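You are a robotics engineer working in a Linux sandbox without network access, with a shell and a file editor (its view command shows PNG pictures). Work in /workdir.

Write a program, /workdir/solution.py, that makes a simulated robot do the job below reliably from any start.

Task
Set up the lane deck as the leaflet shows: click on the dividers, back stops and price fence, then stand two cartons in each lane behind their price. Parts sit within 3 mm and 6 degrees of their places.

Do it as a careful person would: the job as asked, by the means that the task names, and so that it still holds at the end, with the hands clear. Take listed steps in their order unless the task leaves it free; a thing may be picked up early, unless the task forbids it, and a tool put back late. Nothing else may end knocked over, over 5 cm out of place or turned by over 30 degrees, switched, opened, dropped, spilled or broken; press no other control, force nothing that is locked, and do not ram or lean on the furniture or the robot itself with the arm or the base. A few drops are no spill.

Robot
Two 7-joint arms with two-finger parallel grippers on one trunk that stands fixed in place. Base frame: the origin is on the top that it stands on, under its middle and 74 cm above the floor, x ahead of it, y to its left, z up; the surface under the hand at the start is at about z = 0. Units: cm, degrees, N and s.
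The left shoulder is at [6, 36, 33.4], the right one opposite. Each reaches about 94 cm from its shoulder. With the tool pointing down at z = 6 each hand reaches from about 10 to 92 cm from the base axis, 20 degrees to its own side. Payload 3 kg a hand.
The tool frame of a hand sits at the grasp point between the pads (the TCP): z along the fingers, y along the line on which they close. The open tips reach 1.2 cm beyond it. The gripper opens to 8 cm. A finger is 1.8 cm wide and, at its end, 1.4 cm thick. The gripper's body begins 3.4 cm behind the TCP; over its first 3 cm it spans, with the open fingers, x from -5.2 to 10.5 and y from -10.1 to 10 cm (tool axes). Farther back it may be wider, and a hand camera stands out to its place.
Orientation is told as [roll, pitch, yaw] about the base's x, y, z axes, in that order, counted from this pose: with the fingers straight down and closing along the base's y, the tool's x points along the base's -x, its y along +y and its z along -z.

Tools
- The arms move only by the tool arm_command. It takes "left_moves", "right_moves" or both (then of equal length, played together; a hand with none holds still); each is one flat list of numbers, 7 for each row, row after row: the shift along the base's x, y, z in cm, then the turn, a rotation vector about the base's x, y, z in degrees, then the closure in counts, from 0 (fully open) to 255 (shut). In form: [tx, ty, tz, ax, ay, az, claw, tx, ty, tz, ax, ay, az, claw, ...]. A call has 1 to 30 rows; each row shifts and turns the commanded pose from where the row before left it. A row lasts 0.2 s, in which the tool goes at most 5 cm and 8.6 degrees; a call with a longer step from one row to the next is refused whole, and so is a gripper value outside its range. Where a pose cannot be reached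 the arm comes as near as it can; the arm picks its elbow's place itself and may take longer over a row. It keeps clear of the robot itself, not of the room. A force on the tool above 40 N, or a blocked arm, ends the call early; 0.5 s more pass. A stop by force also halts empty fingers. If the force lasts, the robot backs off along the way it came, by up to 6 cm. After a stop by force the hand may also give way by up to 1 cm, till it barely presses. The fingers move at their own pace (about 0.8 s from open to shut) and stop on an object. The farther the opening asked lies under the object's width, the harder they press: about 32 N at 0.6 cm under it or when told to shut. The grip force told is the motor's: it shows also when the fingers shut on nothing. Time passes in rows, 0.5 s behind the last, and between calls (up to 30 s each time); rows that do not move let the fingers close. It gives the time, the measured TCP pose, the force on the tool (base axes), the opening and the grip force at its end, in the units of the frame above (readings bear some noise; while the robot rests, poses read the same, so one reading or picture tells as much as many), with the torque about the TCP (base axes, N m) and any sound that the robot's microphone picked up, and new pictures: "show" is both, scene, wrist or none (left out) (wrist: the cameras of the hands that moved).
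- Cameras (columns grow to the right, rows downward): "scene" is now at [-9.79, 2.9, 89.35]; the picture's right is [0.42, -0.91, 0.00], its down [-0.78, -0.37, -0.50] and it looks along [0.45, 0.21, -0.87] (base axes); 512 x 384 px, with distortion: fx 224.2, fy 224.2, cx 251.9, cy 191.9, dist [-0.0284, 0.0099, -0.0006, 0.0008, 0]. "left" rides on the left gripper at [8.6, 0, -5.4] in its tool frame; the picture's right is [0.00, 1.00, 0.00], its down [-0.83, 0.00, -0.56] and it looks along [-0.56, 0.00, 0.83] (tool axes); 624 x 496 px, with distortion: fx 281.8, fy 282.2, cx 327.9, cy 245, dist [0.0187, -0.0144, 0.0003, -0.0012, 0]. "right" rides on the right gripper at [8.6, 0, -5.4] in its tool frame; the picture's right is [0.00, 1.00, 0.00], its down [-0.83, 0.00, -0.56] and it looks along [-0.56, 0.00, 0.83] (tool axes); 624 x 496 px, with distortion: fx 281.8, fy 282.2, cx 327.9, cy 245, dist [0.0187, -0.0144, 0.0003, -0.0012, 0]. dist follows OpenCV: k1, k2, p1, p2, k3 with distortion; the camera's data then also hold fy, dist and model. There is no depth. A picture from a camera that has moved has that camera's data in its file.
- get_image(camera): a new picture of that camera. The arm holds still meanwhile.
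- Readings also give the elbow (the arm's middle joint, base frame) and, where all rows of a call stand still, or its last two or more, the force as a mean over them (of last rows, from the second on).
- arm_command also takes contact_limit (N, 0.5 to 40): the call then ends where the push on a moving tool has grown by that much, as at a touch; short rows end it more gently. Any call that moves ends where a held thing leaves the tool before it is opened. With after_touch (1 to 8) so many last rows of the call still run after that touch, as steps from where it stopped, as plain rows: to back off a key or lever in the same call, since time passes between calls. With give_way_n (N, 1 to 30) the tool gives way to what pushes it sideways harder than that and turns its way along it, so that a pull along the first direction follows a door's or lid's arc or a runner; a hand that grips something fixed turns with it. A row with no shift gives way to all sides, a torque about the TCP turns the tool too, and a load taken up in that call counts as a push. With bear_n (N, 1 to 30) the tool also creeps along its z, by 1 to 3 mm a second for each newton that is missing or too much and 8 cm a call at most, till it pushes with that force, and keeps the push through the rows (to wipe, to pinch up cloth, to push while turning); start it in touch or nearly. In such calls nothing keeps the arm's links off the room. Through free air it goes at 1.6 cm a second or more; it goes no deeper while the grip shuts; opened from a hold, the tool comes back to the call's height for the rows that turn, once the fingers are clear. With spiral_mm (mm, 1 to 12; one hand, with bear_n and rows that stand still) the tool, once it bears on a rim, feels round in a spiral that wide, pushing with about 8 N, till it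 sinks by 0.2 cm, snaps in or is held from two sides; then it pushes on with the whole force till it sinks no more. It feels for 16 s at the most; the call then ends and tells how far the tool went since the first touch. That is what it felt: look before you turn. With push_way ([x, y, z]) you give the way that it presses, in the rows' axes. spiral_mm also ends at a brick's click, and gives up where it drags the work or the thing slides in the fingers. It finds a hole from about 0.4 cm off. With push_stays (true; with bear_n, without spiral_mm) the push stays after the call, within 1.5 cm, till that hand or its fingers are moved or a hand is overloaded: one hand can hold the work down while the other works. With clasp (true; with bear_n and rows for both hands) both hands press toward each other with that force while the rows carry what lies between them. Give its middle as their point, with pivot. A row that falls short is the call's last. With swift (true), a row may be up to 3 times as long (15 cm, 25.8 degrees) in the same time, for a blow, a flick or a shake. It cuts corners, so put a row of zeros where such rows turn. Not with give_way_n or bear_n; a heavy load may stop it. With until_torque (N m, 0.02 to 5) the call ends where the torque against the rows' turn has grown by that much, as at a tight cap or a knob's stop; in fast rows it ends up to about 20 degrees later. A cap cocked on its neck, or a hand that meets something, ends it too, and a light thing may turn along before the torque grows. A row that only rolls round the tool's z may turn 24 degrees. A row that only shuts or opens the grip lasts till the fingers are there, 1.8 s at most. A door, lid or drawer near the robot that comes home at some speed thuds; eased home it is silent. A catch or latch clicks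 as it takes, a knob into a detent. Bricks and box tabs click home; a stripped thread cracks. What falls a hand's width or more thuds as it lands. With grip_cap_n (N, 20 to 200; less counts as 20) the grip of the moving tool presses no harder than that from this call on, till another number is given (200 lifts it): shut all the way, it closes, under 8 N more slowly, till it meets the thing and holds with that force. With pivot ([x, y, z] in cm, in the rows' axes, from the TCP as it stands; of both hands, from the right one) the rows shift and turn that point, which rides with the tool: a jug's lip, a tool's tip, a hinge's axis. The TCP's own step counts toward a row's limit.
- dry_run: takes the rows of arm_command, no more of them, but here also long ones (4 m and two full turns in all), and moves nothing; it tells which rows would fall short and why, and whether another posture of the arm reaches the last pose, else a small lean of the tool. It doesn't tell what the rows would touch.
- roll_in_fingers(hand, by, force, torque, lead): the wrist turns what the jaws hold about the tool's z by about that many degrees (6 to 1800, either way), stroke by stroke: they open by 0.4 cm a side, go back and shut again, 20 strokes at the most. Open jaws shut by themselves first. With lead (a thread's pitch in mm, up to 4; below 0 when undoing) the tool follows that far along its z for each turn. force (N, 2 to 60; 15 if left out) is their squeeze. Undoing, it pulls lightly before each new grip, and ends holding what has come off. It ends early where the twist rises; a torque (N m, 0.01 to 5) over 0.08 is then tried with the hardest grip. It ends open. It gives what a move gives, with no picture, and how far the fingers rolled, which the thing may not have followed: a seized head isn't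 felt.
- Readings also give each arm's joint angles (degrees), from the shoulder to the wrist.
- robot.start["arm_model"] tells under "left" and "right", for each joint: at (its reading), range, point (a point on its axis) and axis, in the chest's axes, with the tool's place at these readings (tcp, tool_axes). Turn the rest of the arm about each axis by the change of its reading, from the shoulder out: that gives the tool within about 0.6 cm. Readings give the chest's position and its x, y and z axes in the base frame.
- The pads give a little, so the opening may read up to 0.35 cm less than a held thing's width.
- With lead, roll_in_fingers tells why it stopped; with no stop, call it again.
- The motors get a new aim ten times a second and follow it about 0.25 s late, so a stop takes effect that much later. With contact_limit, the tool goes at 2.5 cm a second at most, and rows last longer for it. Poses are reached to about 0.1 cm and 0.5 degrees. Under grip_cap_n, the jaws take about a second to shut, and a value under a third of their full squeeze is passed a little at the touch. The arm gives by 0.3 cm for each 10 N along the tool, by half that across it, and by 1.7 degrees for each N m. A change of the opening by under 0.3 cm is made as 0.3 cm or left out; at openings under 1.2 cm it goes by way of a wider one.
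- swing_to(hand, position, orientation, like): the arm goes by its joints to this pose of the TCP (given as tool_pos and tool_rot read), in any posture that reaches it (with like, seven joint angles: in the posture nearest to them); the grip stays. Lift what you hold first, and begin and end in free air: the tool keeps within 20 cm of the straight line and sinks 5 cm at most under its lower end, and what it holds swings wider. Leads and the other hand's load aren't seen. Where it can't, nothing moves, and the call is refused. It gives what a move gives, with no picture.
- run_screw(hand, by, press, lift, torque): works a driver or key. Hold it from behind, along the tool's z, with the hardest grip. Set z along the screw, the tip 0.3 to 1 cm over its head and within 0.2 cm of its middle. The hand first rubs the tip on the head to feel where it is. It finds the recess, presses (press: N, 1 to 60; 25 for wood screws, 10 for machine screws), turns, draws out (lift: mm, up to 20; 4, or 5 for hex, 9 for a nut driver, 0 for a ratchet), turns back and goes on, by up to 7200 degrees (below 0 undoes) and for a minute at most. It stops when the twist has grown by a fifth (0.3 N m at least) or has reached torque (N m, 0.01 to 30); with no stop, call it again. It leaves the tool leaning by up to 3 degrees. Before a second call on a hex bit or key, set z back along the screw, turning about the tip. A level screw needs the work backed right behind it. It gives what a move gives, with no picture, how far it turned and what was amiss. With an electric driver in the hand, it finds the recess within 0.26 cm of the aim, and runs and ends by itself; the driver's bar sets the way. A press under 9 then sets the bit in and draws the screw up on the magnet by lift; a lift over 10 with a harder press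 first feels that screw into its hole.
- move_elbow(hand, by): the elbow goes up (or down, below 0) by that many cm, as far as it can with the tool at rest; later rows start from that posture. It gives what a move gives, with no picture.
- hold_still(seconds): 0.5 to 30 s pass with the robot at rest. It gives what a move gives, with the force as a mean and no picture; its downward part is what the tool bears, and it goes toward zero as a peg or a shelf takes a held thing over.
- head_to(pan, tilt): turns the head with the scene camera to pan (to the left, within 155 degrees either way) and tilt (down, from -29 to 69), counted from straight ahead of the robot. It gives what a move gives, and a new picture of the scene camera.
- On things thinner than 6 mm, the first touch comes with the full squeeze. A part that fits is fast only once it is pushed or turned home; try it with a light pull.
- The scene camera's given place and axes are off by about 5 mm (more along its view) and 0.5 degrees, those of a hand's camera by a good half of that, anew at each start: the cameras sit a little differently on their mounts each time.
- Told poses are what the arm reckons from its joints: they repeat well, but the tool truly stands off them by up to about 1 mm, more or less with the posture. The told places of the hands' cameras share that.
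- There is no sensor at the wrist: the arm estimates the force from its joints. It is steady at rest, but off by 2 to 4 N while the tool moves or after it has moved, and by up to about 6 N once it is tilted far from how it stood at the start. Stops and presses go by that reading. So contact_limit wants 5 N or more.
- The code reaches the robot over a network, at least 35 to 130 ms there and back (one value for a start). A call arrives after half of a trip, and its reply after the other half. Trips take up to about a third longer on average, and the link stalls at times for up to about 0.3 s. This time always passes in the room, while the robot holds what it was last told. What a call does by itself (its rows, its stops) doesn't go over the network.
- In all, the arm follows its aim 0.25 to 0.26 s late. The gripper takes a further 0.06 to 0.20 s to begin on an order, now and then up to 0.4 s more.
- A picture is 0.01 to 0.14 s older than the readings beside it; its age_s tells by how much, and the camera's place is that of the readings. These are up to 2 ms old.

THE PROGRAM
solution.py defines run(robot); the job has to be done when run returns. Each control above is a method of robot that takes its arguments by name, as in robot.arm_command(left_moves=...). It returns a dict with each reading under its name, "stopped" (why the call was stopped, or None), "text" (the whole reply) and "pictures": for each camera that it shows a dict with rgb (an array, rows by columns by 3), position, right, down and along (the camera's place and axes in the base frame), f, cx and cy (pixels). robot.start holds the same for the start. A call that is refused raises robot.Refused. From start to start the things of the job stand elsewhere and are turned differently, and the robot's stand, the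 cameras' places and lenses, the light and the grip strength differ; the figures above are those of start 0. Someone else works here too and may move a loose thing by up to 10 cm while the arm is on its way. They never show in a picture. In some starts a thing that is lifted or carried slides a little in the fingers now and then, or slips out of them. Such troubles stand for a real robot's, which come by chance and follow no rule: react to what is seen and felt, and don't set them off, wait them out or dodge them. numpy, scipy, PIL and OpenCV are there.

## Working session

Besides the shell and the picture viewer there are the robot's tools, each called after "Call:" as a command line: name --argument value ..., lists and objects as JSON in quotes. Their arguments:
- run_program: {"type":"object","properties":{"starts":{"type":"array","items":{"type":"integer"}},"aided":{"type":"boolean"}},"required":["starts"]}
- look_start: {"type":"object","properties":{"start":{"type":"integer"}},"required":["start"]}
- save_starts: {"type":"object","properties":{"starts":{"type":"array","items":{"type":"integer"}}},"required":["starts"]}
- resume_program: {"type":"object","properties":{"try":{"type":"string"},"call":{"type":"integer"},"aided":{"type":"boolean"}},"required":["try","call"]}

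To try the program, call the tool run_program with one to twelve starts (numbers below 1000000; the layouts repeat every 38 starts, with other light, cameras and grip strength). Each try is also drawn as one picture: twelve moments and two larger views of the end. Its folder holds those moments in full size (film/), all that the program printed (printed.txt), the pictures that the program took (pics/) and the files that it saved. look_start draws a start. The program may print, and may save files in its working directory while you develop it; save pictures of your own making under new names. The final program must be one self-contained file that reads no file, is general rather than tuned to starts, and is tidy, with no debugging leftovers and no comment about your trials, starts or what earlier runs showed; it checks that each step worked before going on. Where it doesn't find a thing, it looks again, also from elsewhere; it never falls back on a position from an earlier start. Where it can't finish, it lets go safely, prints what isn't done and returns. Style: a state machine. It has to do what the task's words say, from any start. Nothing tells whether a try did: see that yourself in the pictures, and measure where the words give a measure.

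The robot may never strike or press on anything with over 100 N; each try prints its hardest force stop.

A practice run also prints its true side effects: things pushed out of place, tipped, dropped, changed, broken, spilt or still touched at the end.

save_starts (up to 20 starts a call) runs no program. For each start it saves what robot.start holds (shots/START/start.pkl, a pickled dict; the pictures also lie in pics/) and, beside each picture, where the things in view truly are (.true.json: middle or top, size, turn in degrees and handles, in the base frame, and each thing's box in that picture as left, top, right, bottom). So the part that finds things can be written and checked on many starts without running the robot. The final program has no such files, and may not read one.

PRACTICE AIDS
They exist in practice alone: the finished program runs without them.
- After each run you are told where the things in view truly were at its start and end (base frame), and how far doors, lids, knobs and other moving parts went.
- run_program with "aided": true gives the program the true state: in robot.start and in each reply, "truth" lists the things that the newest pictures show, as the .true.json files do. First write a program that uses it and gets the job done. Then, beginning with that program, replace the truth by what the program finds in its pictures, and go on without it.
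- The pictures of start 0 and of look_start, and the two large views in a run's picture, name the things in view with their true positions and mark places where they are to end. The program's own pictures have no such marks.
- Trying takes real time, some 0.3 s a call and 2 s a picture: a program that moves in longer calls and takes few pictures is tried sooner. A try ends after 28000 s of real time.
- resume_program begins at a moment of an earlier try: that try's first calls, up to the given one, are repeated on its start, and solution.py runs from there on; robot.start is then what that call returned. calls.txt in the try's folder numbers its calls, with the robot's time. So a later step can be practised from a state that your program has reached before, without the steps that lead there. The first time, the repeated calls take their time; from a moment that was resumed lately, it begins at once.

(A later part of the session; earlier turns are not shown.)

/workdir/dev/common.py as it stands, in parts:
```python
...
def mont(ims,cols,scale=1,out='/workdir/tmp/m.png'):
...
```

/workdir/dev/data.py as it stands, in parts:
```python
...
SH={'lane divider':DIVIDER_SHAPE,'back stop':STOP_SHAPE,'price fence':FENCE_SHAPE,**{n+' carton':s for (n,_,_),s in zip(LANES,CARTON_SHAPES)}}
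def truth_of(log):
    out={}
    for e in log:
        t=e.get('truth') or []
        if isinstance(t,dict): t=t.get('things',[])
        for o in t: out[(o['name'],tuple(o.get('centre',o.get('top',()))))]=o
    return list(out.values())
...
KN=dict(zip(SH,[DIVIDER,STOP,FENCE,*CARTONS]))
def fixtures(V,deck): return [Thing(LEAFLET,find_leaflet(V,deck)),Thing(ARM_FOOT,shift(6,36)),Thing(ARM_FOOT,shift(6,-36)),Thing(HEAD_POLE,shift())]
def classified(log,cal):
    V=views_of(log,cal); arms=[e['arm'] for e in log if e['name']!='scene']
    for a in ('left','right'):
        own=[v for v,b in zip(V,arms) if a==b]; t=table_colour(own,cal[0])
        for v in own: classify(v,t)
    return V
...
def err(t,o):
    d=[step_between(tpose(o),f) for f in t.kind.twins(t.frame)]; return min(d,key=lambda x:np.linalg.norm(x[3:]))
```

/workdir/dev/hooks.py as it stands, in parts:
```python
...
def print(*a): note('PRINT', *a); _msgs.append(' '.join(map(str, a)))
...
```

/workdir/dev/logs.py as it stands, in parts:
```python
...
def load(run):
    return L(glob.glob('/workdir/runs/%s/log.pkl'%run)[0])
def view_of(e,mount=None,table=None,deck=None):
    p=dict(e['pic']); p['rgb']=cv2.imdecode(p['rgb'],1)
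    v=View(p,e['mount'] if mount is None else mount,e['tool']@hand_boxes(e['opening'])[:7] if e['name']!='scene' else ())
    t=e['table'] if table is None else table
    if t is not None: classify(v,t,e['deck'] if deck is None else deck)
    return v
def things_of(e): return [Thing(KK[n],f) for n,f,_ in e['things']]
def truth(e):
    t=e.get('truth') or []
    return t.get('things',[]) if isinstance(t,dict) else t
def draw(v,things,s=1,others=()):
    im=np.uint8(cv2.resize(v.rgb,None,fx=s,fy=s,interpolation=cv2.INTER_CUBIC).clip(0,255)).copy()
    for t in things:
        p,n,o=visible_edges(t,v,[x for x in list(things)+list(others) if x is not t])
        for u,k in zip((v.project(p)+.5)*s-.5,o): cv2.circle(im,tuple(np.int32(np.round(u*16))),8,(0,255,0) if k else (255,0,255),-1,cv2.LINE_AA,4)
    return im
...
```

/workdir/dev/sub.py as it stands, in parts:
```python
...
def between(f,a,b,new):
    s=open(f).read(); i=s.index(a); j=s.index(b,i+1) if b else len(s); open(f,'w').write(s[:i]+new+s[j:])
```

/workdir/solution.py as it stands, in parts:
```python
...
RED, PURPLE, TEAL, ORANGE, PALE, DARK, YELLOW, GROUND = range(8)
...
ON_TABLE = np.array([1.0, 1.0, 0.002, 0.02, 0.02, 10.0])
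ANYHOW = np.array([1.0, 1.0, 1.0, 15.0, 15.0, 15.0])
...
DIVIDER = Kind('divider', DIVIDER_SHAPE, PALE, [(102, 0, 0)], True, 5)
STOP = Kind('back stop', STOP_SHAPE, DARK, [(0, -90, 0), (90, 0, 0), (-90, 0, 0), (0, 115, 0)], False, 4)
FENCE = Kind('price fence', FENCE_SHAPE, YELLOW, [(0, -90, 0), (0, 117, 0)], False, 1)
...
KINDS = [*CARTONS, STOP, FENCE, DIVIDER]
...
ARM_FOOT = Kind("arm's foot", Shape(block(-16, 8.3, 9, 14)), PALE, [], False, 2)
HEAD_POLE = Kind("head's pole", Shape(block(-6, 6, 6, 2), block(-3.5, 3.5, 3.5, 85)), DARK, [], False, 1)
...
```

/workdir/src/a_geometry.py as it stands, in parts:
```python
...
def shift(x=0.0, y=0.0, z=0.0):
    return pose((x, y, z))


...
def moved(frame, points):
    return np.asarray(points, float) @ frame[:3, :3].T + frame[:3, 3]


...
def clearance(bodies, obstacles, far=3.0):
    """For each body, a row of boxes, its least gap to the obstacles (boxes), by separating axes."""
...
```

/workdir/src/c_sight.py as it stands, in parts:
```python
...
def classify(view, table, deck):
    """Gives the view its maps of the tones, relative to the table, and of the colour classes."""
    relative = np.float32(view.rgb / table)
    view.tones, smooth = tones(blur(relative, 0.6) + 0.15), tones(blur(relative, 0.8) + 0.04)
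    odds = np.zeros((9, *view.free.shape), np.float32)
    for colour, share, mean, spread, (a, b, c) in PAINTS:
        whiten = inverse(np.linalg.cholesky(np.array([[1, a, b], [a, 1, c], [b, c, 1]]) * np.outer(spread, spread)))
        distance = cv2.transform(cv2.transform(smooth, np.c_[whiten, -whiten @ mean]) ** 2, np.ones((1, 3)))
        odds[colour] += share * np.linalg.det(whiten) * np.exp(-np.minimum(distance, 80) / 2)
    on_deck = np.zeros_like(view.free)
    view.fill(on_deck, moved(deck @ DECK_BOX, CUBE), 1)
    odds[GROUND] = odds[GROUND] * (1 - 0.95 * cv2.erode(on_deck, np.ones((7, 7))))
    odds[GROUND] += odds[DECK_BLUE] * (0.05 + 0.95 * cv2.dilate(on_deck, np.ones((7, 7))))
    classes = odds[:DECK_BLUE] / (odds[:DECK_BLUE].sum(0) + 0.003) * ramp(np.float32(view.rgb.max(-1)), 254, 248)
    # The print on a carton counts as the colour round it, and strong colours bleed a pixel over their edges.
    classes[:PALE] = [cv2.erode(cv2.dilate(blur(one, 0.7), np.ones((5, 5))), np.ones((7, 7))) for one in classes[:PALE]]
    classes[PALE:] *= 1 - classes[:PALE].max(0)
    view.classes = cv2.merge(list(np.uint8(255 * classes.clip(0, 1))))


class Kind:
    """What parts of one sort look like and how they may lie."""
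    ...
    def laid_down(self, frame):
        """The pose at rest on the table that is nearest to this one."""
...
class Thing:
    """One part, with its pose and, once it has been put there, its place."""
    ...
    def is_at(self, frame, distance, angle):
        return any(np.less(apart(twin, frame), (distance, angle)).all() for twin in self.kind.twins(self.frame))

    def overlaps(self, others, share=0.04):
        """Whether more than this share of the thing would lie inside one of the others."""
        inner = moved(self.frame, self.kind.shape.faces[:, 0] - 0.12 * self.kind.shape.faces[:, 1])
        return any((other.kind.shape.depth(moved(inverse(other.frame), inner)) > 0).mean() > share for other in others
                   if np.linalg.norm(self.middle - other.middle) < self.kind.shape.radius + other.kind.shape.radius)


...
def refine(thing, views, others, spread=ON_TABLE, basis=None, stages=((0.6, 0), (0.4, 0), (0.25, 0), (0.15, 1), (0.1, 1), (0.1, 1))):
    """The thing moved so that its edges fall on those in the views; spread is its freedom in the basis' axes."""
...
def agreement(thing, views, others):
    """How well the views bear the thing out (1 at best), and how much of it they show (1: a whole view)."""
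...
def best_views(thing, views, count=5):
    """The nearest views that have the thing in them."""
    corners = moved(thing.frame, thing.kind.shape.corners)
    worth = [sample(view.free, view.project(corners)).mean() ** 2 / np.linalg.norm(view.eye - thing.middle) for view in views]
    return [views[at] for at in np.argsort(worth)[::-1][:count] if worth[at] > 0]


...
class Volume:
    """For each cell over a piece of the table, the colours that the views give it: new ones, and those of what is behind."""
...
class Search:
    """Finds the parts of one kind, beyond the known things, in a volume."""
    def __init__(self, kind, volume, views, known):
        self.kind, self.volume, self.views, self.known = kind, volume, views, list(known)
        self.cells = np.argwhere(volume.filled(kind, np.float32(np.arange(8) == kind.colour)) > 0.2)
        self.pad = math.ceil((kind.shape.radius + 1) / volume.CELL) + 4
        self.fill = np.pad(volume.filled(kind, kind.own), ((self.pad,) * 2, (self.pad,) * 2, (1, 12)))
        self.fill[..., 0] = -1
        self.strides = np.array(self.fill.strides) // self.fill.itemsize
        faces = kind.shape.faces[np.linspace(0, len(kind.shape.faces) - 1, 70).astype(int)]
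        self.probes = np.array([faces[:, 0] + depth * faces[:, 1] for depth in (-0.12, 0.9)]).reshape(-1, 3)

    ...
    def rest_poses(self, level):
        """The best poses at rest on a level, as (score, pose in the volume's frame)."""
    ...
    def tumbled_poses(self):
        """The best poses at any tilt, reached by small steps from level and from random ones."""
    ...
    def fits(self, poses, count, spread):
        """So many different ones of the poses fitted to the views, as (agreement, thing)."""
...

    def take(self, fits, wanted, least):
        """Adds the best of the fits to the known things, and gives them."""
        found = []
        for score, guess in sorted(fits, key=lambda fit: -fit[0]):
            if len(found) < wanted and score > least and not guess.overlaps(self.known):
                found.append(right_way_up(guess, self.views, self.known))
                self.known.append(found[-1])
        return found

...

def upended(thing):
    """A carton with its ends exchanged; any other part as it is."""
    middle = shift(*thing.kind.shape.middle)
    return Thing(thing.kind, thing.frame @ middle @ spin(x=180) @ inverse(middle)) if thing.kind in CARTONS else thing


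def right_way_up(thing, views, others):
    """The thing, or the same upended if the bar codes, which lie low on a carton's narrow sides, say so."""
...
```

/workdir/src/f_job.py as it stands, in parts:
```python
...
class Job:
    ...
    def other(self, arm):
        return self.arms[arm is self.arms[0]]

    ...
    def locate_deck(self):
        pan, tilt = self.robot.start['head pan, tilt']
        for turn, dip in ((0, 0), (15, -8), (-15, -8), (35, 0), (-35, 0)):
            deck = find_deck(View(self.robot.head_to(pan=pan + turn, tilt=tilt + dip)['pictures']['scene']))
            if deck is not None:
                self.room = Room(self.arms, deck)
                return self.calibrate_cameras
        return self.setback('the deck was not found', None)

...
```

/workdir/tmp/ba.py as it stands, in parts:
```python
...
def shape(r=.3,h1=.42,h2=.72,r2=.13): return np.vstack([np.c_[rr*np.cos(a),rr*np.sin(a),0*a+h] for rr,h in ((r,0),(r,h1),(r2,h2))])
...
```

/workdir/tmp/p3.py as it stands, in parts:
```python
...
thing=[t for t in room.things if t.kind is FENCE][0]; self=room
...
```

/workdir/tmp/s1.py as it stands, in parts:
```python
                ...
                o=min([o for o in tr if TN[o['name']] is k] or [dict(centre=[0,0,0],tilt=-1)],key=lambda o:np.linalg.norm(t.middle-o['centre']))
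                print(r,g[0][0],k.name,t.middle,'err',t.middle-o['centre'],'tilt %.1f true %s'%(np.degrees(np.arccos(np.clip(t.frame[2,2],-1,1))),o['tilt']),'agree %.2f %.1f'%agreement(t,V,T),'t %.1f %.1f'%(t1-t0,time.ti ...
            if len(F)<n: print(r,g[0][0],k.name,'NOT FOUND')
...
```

```bash
cd /workdir && python3 - <<'E'
from dev.sub import *
between(S,'    def take(self, fits','def upended(','''    def best(self, fits, wanted, least):
        """The best of the fits that leave room for each other."""
        found = []
        for score, guess in sorted(fits, key=lambda fit: -fit[0]):
            if len(found) < wanted and score > least and not guess.overlaps(self.known + found):
                found.append(guess)
        return [right_way_up(thing, self.views, self.known + [other for other in found if other is not thing]) for thing in found]

    def find(self, wanted, likely=()):
        """Up to so many parts: in likely poses, at rest on the table or, failing that, anyhow."""
        if not len(self.cells):
            return []
        level = self.fits(self.rest_poses(0), 4 * wanted + 6, ON_TABLE)
        level += [self.fit(Thing(self.kind, frame), ON_TABLE) for frame in likely]
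        sure = self.best(level, wanted, 0.8)
        if len(sure) == wanted:
            return sure
        tilted = [self.fit(guess, ANYHOW) for score, guess in level if score > 0.4]
        tilted += self.fits(self.tumbled_poses(), 4 * wanted + 10, ANYHOW)
        for _, guess in tilted:
            laid = self.kind.laid_down(guess.frame)
            if guess.is_at(laid, 0.4, 8) and not any(other.is_at(laid, 0.4, 4) for _, other in level):
                level.append(self.fit(Thing(self.kind, laid), ON_TABLE))
        return self.best(level + [(score - 0.06, guess) for score, guess in tilted if guess.lowest > -0.25], wanted, 0.45)


''')
sub(S,"self.views, self.known = kind, volume, views, list(known)","self.views, self.known = kind, volume, views, known")
sub('dev/data.py',"classify(v,t)","classify(v,t,cal[0])")
sub('dev/data.py',"Thing(HEAD_POLE,shift())","Thing(HEAD_POLE,shift()),Thing(DECK,deck)")
E
cat > tmp/t1.py <<'E'
from dev.data import *
from dev import logs
E={}
for r in sys.argv[1:]:
    d=L('runs/%s/log.pkl'%r); t0=time.time()
    if r<'010': log,deck,cal=d; V=classified(log,cal)
    else:
        first=next(e for e in d if e['things'] and len(e['things'])>20); log=[e for e in d if e['name']=='calibrate_cameras']; tab={e['arm']:e['table'] for e in d if e.get('table') is not None}; mnt={e['arm']:e['mount'] for e in d if e['name']!='scene'}
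        for e in log: e['pic']['rgb']=cv2.imdecode(e['pic']['rgb'],1)
        cal=(first['deck'],[mnt['left'],mnt['right']]); V=classified(log,cal)
    T=[o for o in truth_of(log) if o['name'] in SH]
    F=fixtures(V,cal[0]); vol=Volume(V,cal[0],(-26,-52),(36,48),F); t1=time.time(); things=[]
    for k in KINDS: things+=Search(k,vol,V,things+F).find(k.count)
    t2=time.time()
    for t in things: t.frame=refine(t,best_views(t,V),[x for x in things if x is not t]).frame
    print(r,len(things),'t %.1f %.1f'%(t1-t0,t2-t1),' '.join('%.2f'%agreement(t,best_views(t,V),[x for x in things if x is not t])[0] for t in things))
    for o in T:
        c=[t for t in things if t.kind is KN[o['name']]]
        t=min(c,key=lambda t:np.linalg.norm(t.middle-o['centre'])) if c else None
        tilt=t and np.degrees(np.arccos(np.clip(t.frame[2,2],-1,1)))
        if t is None or np.linalg.norm(t.middle-o['centre'])>.25 or abs(tilt-o['tilt'])>1 or (o['tilt']==0 and abs(err(t,o)[3:]).max()>3): print('   BAD',o['name'],o['centre'],o['yaw'],o['tilt'],t and (t.middle,tilt,err(t,o)))
        elif o['tilt']==0: E.setdefault(o['name'],[]).append(err(t,o))
for n,e in E.items(): e=np.array(e)[:,[0,1,5]]; print(n,len(e),e.mean(0),e.std(0),abs(e).max(0))
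import resource; print('MB',resource.getrusage(0).ru_maxrss/1024)
E
(python3 -m tmp.t1 009_start0 009_start8 009_start9 009_start14 009_start18 018_start6 > tmp/o1.txt 2>&1 & python3 -m tmp.t1 009_start19 009_start24 009_start25 018_start1 018_start7 018_start12 > tmp/o2.txt 2>&1; wait); grep -v "carton [0-9]* \[" tmp/o1.txt; cat tmp/o2.txt
```

```text
009_start0 18 t 6.5 14.4 0.83 0.82 0.94 0.94 0.87 0.79 0.86 0.87 0.91 0.91 0.89 0.76 1.00 0.98 0.97 0.96 0.93 0.91
009_start8 18 t 6.6 11.6 0.89 0.88 0.96 0.94 0.92 0.85 0.91 0.85 0.81 0.79 0.82 0.82 0.97 0.97 0.97 0.96 0.95 0.95
   BAD back stop [56.0, 46.6, 2.8] -81.0 0 (array([56.06, 46.52,  2.71]), np.float64(1.4013961126902832), array([ 0.12, -0.05, -0.09,  0.58, -1.28,  0.48]))
   BAD back stop [62.9, 48.6, 2.8] -84.0 0 (array([62.95, 48.48,  2.73]), np.float64(2.36406681770128), array([ 0.14, -0.19, -0.07, -1.49, -1.83, -0.86]))
009_start9 18 t 6.1 9.4 0.93 0.91 0.97 0.96 0.84 0.82 0.94 0.88 0.91 0.89 0.84 0.82 0.99 0.97 0.96 0.95 0.95 0.95
009_start14 18 t 6.3 9.4 0.90 0.90 0.95 0.83 0.86 0.85 0.95 0.94 0.87 0.86 0.84 0.83 0.85 0.97 0.95 0.96 0.94 0.91
009_start18 18 t 5.7 8.6 0.96 0.88 0.96 0.95 0.94 0.91 0.97 0.94 0.89 0.87 0.86 0.87 0.87 0.98 0.95 0.93 0.96 0.88
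018_start6 18 t 6.1 12.8 0.93 0.88 0.97 0.95 0.92 0.90 0.97 0.95 0.92 0.92 0.90 0.85 0.79 0.97 0.96 0.94 0.94 0.87
lane divider 30 [-0.02 -0.08  0.03] [0.05 0.07 0.31] [0.13 0.19 0.63]
back stop 19 [-0.02 -0.07 -0.3 ] [0.07 0.06 0.81] [0.12 0.18 1.66]
price fence 4 [-0.06 -0.02  0.06] [0.06 0.08 0.34] [0.15 0.12 0.51]
MB 619.68359375
009_start19 18 t 6.5 13.0 0.92 0.85 0.92 0.69 0.91 0.86 0.96 0.91 0.92 0.88 0.86 0.85 0.77 0.97 0.94 0.91 0.91 0.86
009_start24 18 t 6.8 15.8 0.91 0.88 0.90 0.74 0.92 0.90 0.92 0.91 0.92 0.85 0.85 0.76 0.78 0.98 0.96 0.96 0.92 0.88
009_start25 18 t 6.5 12.6 0.89 0.81 0.97 0.96 0.88 0.85 0.95 0.90 0.90 0.87 0.86 0.85 0.80 0.98 0.98 0.97 0.96 0.93
   BAD air freshener carton [20.7, -21.6, 3.9] -50.0 0 (array([ 20.54, -21.38,   3.9 ]), np.float64(0.004381543395510817), array([-0.16,  0.22, -0.  , -0.  ,  0.  ,  0.23]))
018_start1 18 t 7.3 10.2 0.86 0.88 0.88 0.84 0.92 0.90 0.96 0.93 0.70 0.70 0.65 0.62 0.86 0.98 0.96 0.94 0.93 0.88
   BAD back stop [44.5, 28.2, 2.8] -108.0 0 (array([50.4 , 24.04,  2.8 ]), np.float64(0.0019511998785707832), array([ 5.9 , -4.16, -0.  ,  0.  , -0.  , 24.07]))
018_start7 18 t 6.4 11.4 0.90 0.87 0.96 0.93 0.92 0.93 0.96 0.93 0.83 0.83 0.78 0.70 0.98 0.97 0.94 0.93 0.96 0.90
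018_start12 18 t 6.9 10.0 0.92 0.91 0.94 0.88 0.93 0.90 0.98 0.96 0.87 0.81 0.77 0.73 0.83 0.95 0.98 0.94 0.93 0.93
rose soap carton 12 [-0.01  0.06 -0.13] [0.1  0.04 0.56] [0.17 0.14 1.33]
air freshener carton 11 [0.02 0.02 0.12] [0.09 0.09 0.58] [0.17 0.19 1.57]
flush block carton 12 [-0.05  0.05  0.17] [0.13 0.05 0.37] [0.23 0.14 0.78]
moth ball carton 12 [0.02 0.04 0.09] [0.09 0.08 0.33] [0.17 0.17 0.6 ]
lane divider 30 [-0.01  0.02 -0.03] [0.06 0.09 0.34] [0.15 0.15 0.63]
back stop 19 [-0.    0.01 -0.01] [0.06 0.07 0.79] [0.12 0.13 1.93]
price fence 1 [-0.01  0.01  0.2 ] [0. 0. 0.] [0.01 0.01 0.2 ]
MB 644.609375
```

```bash
cd /workdir && cat > tmp/d2.py <<'E'
from dev.logs import *
d=load('018_start1'); first=next(e for e in d if e['things'] and len(e['things'])>20); tab={e['arm']:e['table'] for e in d if e.get('table') is not None}; mnt={e['arm']:e['mount'] for e in d if e['name']!='scene'}
T=things_of(first); print([t.middle for t in T if t.kind is STOP])
print([(i,[o['centre'] for o in truth(e) if o['name']=='back stop']) for i,e in enumerate(d[:21]) if i in (1,5,11,15,16,17,20)])
v=view_of(d[16],mnt['left'],tab['left'],first['deck']); mont([draw(v,[t for t in T if t.kind is STOP]),cls(v)],2)
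E
python3 -m tmp.d2
```

```text
[array([45.58, 16.82,  2.8 ]), array([50.4 , 24.03,  2.8 ]), array([41.15, 38.32,  2.8 ]), array([44.45, 28.18,  2.8 ])]
[(1, [[41.2, 38.3, 2.8], [45.6, 16.8, 2.8], [44.5, 28.2, 2.8]]), (5, [[41.2, 38.3, 2.8], [45.6, 16.8, 2.8], [44.5, 28.2, 2.8]]), (11, [[41.2, 38.3, 2.8], [45.6, 16.8, 2.8], [44.5, 28.2, 2.8]]), (15, [[41.2, 38.3, 2.8], [45.6, 16.8, 2.8], [44.5, 28.2, 2.8]]), (16, [[41.2, 38.3, 2.8], [45.6, 16.8, 2.8], [44.5, 28.2, 2.8]]), (17, [[41.2, 38.3, 2.8], [45.6, 16.8, 2.8], [44.5, 28.2, 2.8]]), (20, [[41.2, 38.3, 2.8], [45.6, 16.8, 2.8], [44.5, 28.2, 2.8]])]
```

```bash
cd /workdir && cat >> tmp/d2.py <<'E'
V=[view_of(e,mnt[e['arm']],tab[e['arm']],first['deck']) for e in d if e['name']=='calibrate_cameras']; deck=first['deck']
K=[t for t in T if t.kind not in (STOP,FENCE,DIVIDER)]+[Thing(DECK,deck)]; vol=Volume(V,deck,(-26,-52),(36,48),[t for t in K if t.kind not in KINDS]); s=Search(STOP,vol,V,K); rp=s.rest_poses(0)
for sc,g in s.fits(rp,22,ON_TABLE): print('%.2f'%sc,g.middle,g.frame[2,:3],g.frame[:2,0])
print([('%.2f'%a,moved(vol.frame@f,STOP.shape.middle)) for a,f in rp[:400] if np.linalg.norm(moved(vol.frame@f,STOP.shape.middle)[:2]-(44.5,28.2))<2][:3],rp[0][0],rp[100][0])
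print([(t.middle) for t in s.find(4)])
E
python3 -m tmp.d2 | tail -24
```

```text
[array([45.58, 16.82,  2.8 ]), array([50.4 , 24.03,  2.8 ]), array([41.15, 38.32,  2.8 ]), array([44.45, 28.18,  2.8 ])]
[(1, [[41.2, 38.3, 2.8], [45.6, 16.8, 2.8], [44.5, 28.2, 2.8]]), (5, [[41.2, 38.3, 2.8], [45.6, 16.8, 2.8], [44.5, 28.2, 2.8]]), (11, [[41.2, 38.3, 2.8], [45.6, 16.8, 2.8], [44.5, 28.2, 2.8]]), (15, [[41.2, 38.3, 2.8], [45.6, 16.8, 2.8], [44.5, 28.2, 2.8]]), (16, [[41.2, 38.3, 2.8], [45.6, 16.8, 2.8], [44.5, 28.2, 2.8]]), (17, [[41.2, 38.3, 2.8], [45.6, 16.8, 2.8], [44.5, 28.2, 2.8]]), (20, [[41.2, 38.3, 2.8], [45.6, 16.8, 2.8], [44.5, 28.2, 2.8]])]
0.65 [50.4  24.04  2.8 ] [0. 0. 1.] [0.99 0.11]
0.64 [45.57 16.82  2.8 ] [0. 0. 1.] [ 0.99 -0.14]
0.62 [41.15 38.32  2.8 ] [ 0. -0.  1.] [ 0.92 -0.4 ]
0.52 [44.45 28.18  2.8 ] [0. 0. 1.] [ 0.95 -0.3 ]
0.64 [45.57 16.82  2.8 ] [ 0. -0.  1.] [ 0.99 -0.13]
0.62 [41.15 38.32  2.8 ] [ 0. -0.  1.] [ 0.92 -0.4 ]
0.65 [50.4  24.04  2.8 ] [0. 0. 1.] [0.99 0.11]
0.59 [50.5  24.08  2.8 ] [-0. -0.  1.] [ 1.   -0.01]
[('0.20', array([44.56, 28.27,  2.8 ])), ('0.17', array([44.56, 28.27,  2.8 ])), ('0.16', array([44.56, 27.87,  2.8 ]))] 0.41249806 -0.14850844
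[array([8.11, 1.69, 9.61]), array([45.62, 16.84,  2.68]), array([50.4 , 24.04,  2.8 ]), array([41.15, 38.32,  2.8 ])]
```

View /workdir/tmp/m.png

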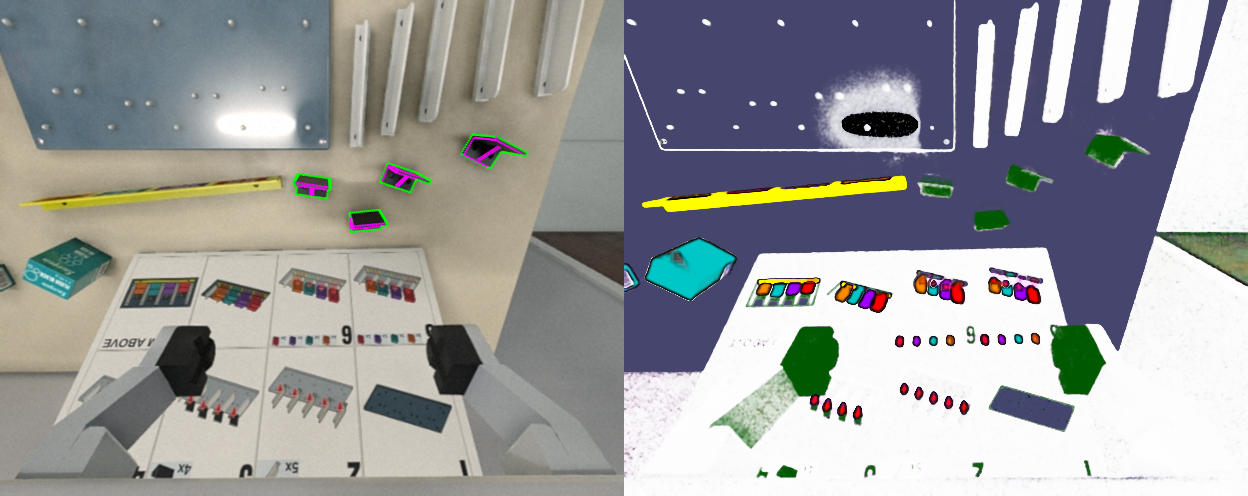

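```bash
cd /workdir && python3 - <<'E'
from dev.sub import *
sub(S,'''    # The print on a carton counts as the colour round it, and strong colours bleed a pixel over their edges.
''','''    # Print on a carton counts as the colour round it. Blur widens strong colours by a pixel, and narrows dark ones.
''')
sub(S,'''    classes[PALE:] *= 1 - classes[:PALE].max(0)
''','''    classes[PALE:] *= 1 - classes[:PALE].max(0)
    dark = cv2.dilate(classes[DARK], np.ones((3, 3))) * (1 - classes[:PALE].max(0))
    classes[PALE:] *= np.minimum(1, (1 - dark) / (1.001 - classes[DARK]))
    classes[DARK] = dark
''')
between(S,"        for _, guess in tilted:","def upended(","""        propped = []
        for score, guess in tilted:
            laid = self.kind.laid_down(guess.frame)
            if guess.is_at(laid, 0.4, 8) and not any(other.is_at(laid, 0.4, 4) for _, other in level):
                level.append(self.fit(Thing(self.kind, laid), ON_TABLE))
            if guess.lowest > -0.25 and not guess.is_at(laid, 0.3, 4):
                propped.append((score - (0.06 if self.supported(guess) else 0.35), guess))
        return self.best(level + propped, wanted, 0.45)

    def supported(self, thing):
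        bearers = [other.boxes for other in self.known if other.kind not in (ARM_FOOT, HEAD_POLE)]
        return thing.lowest < 0.3 or clearance([thing.boxes], np.concatenate(bearers))[0] < 0.3


""")
E
(python3 -m tmp.t1 009_start0 009_start8 009_start25 018_start6 > tmp/o1.txt 2>&1 & python3 -m tmp.t1  009_start24  018_start1 018_start7 018_start12 > tmp/o2.txt 2>&1; wait); cat tmp/o1.txt tmp/o2.txt | grep -E "^0|BAD|stop|Err";  python3 -m tmp.ag 018_start1 018_start2 018_start12 017_start5 | head -3
```

```text
009_start0 18 t 6.8 11.0 0.83 0.82 0.94 0.94 0.87 0.79 0.86 0.87 0.98 0.98 0.96 0.85 1.00 0.98 0.96 0.96 0.93 0.90
009_start8 18 t 6.2 9.3 0.89 0.88 0.96 0.94 0.92 0.85 0.91 0.86 0.94 0.93 0.91 0.91 0.97 0.97 0.96 0.96 0.95 0.95
009_start25 18 t 6.1 12.2 0.89 0.81 0.97 0.96 0.88 0.85 0.95 0.90 0.96 0.97 0.94 0.91 0.79 0.98 0.98 0.97 0.96 0.94
   BAD air freshener carton [20.7, -21.6, 3.9] -50.0 0 (array([ 20.54, -21.38,   3.9 ]), np.float64(0.004504392678938669), array([-0.16,  0.22, -0.  , -0.  ,  0.  ,  0.23]))
018_start6 18 t 7.1 11.5 0.93 0.88 0.97 0.95 0.92 0.90 0.97 0.95 0.98 0.96 0.96 0.93 0.79 0.97 0.96 0.93 0.94 0.87
back stop 13 [-0.02 -0.07 -0.06] [0.05 0.06 0.81] [0.12 0.18 1.55]
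009_start24 18 t 6.8 13.1 0.91 0.88 0.90 0.74 0.92 0.90 0.92 0.91 0.96 0.95 0.94 0.85 0.78 0.98 0.96 0.95 0.91 0.87
018_start1 18 t 7.2 10.6 0.86 0.88 0.88 0.84 0.92 0.90 0.96 0.93 0.85 0.83 0.77 0.66 0.84 0.98 0.96 0.94 0.92 0.88
018_start7 18 t 6.5 8.5 0.90 0.87 0.96 0.93 0.92 0.93 0.96 0.93 0.96 0.92 0.91 0.82 0.98 0.97 0.94 0.93 0.95 0.91
018_start12 18 t 7.2 7.8 0.92 0.91 0.94 0.88 0.93 0.90 0.98 0.96 0.97 0.92 0.89 0.87 0.83 0.95 0.98 0.94 0.93 0.93
back stop 14 [-0.01  0.   -0.06] [0.06 0.08 0.75] [0.12 0.13 1.96]
divider 21 [0.92 0.96 0.99 1.  ]
stop 13 [0.85 0.93 0.99 0.99]
carton 37 [0.71 0.74 0.96 1.  ]
```

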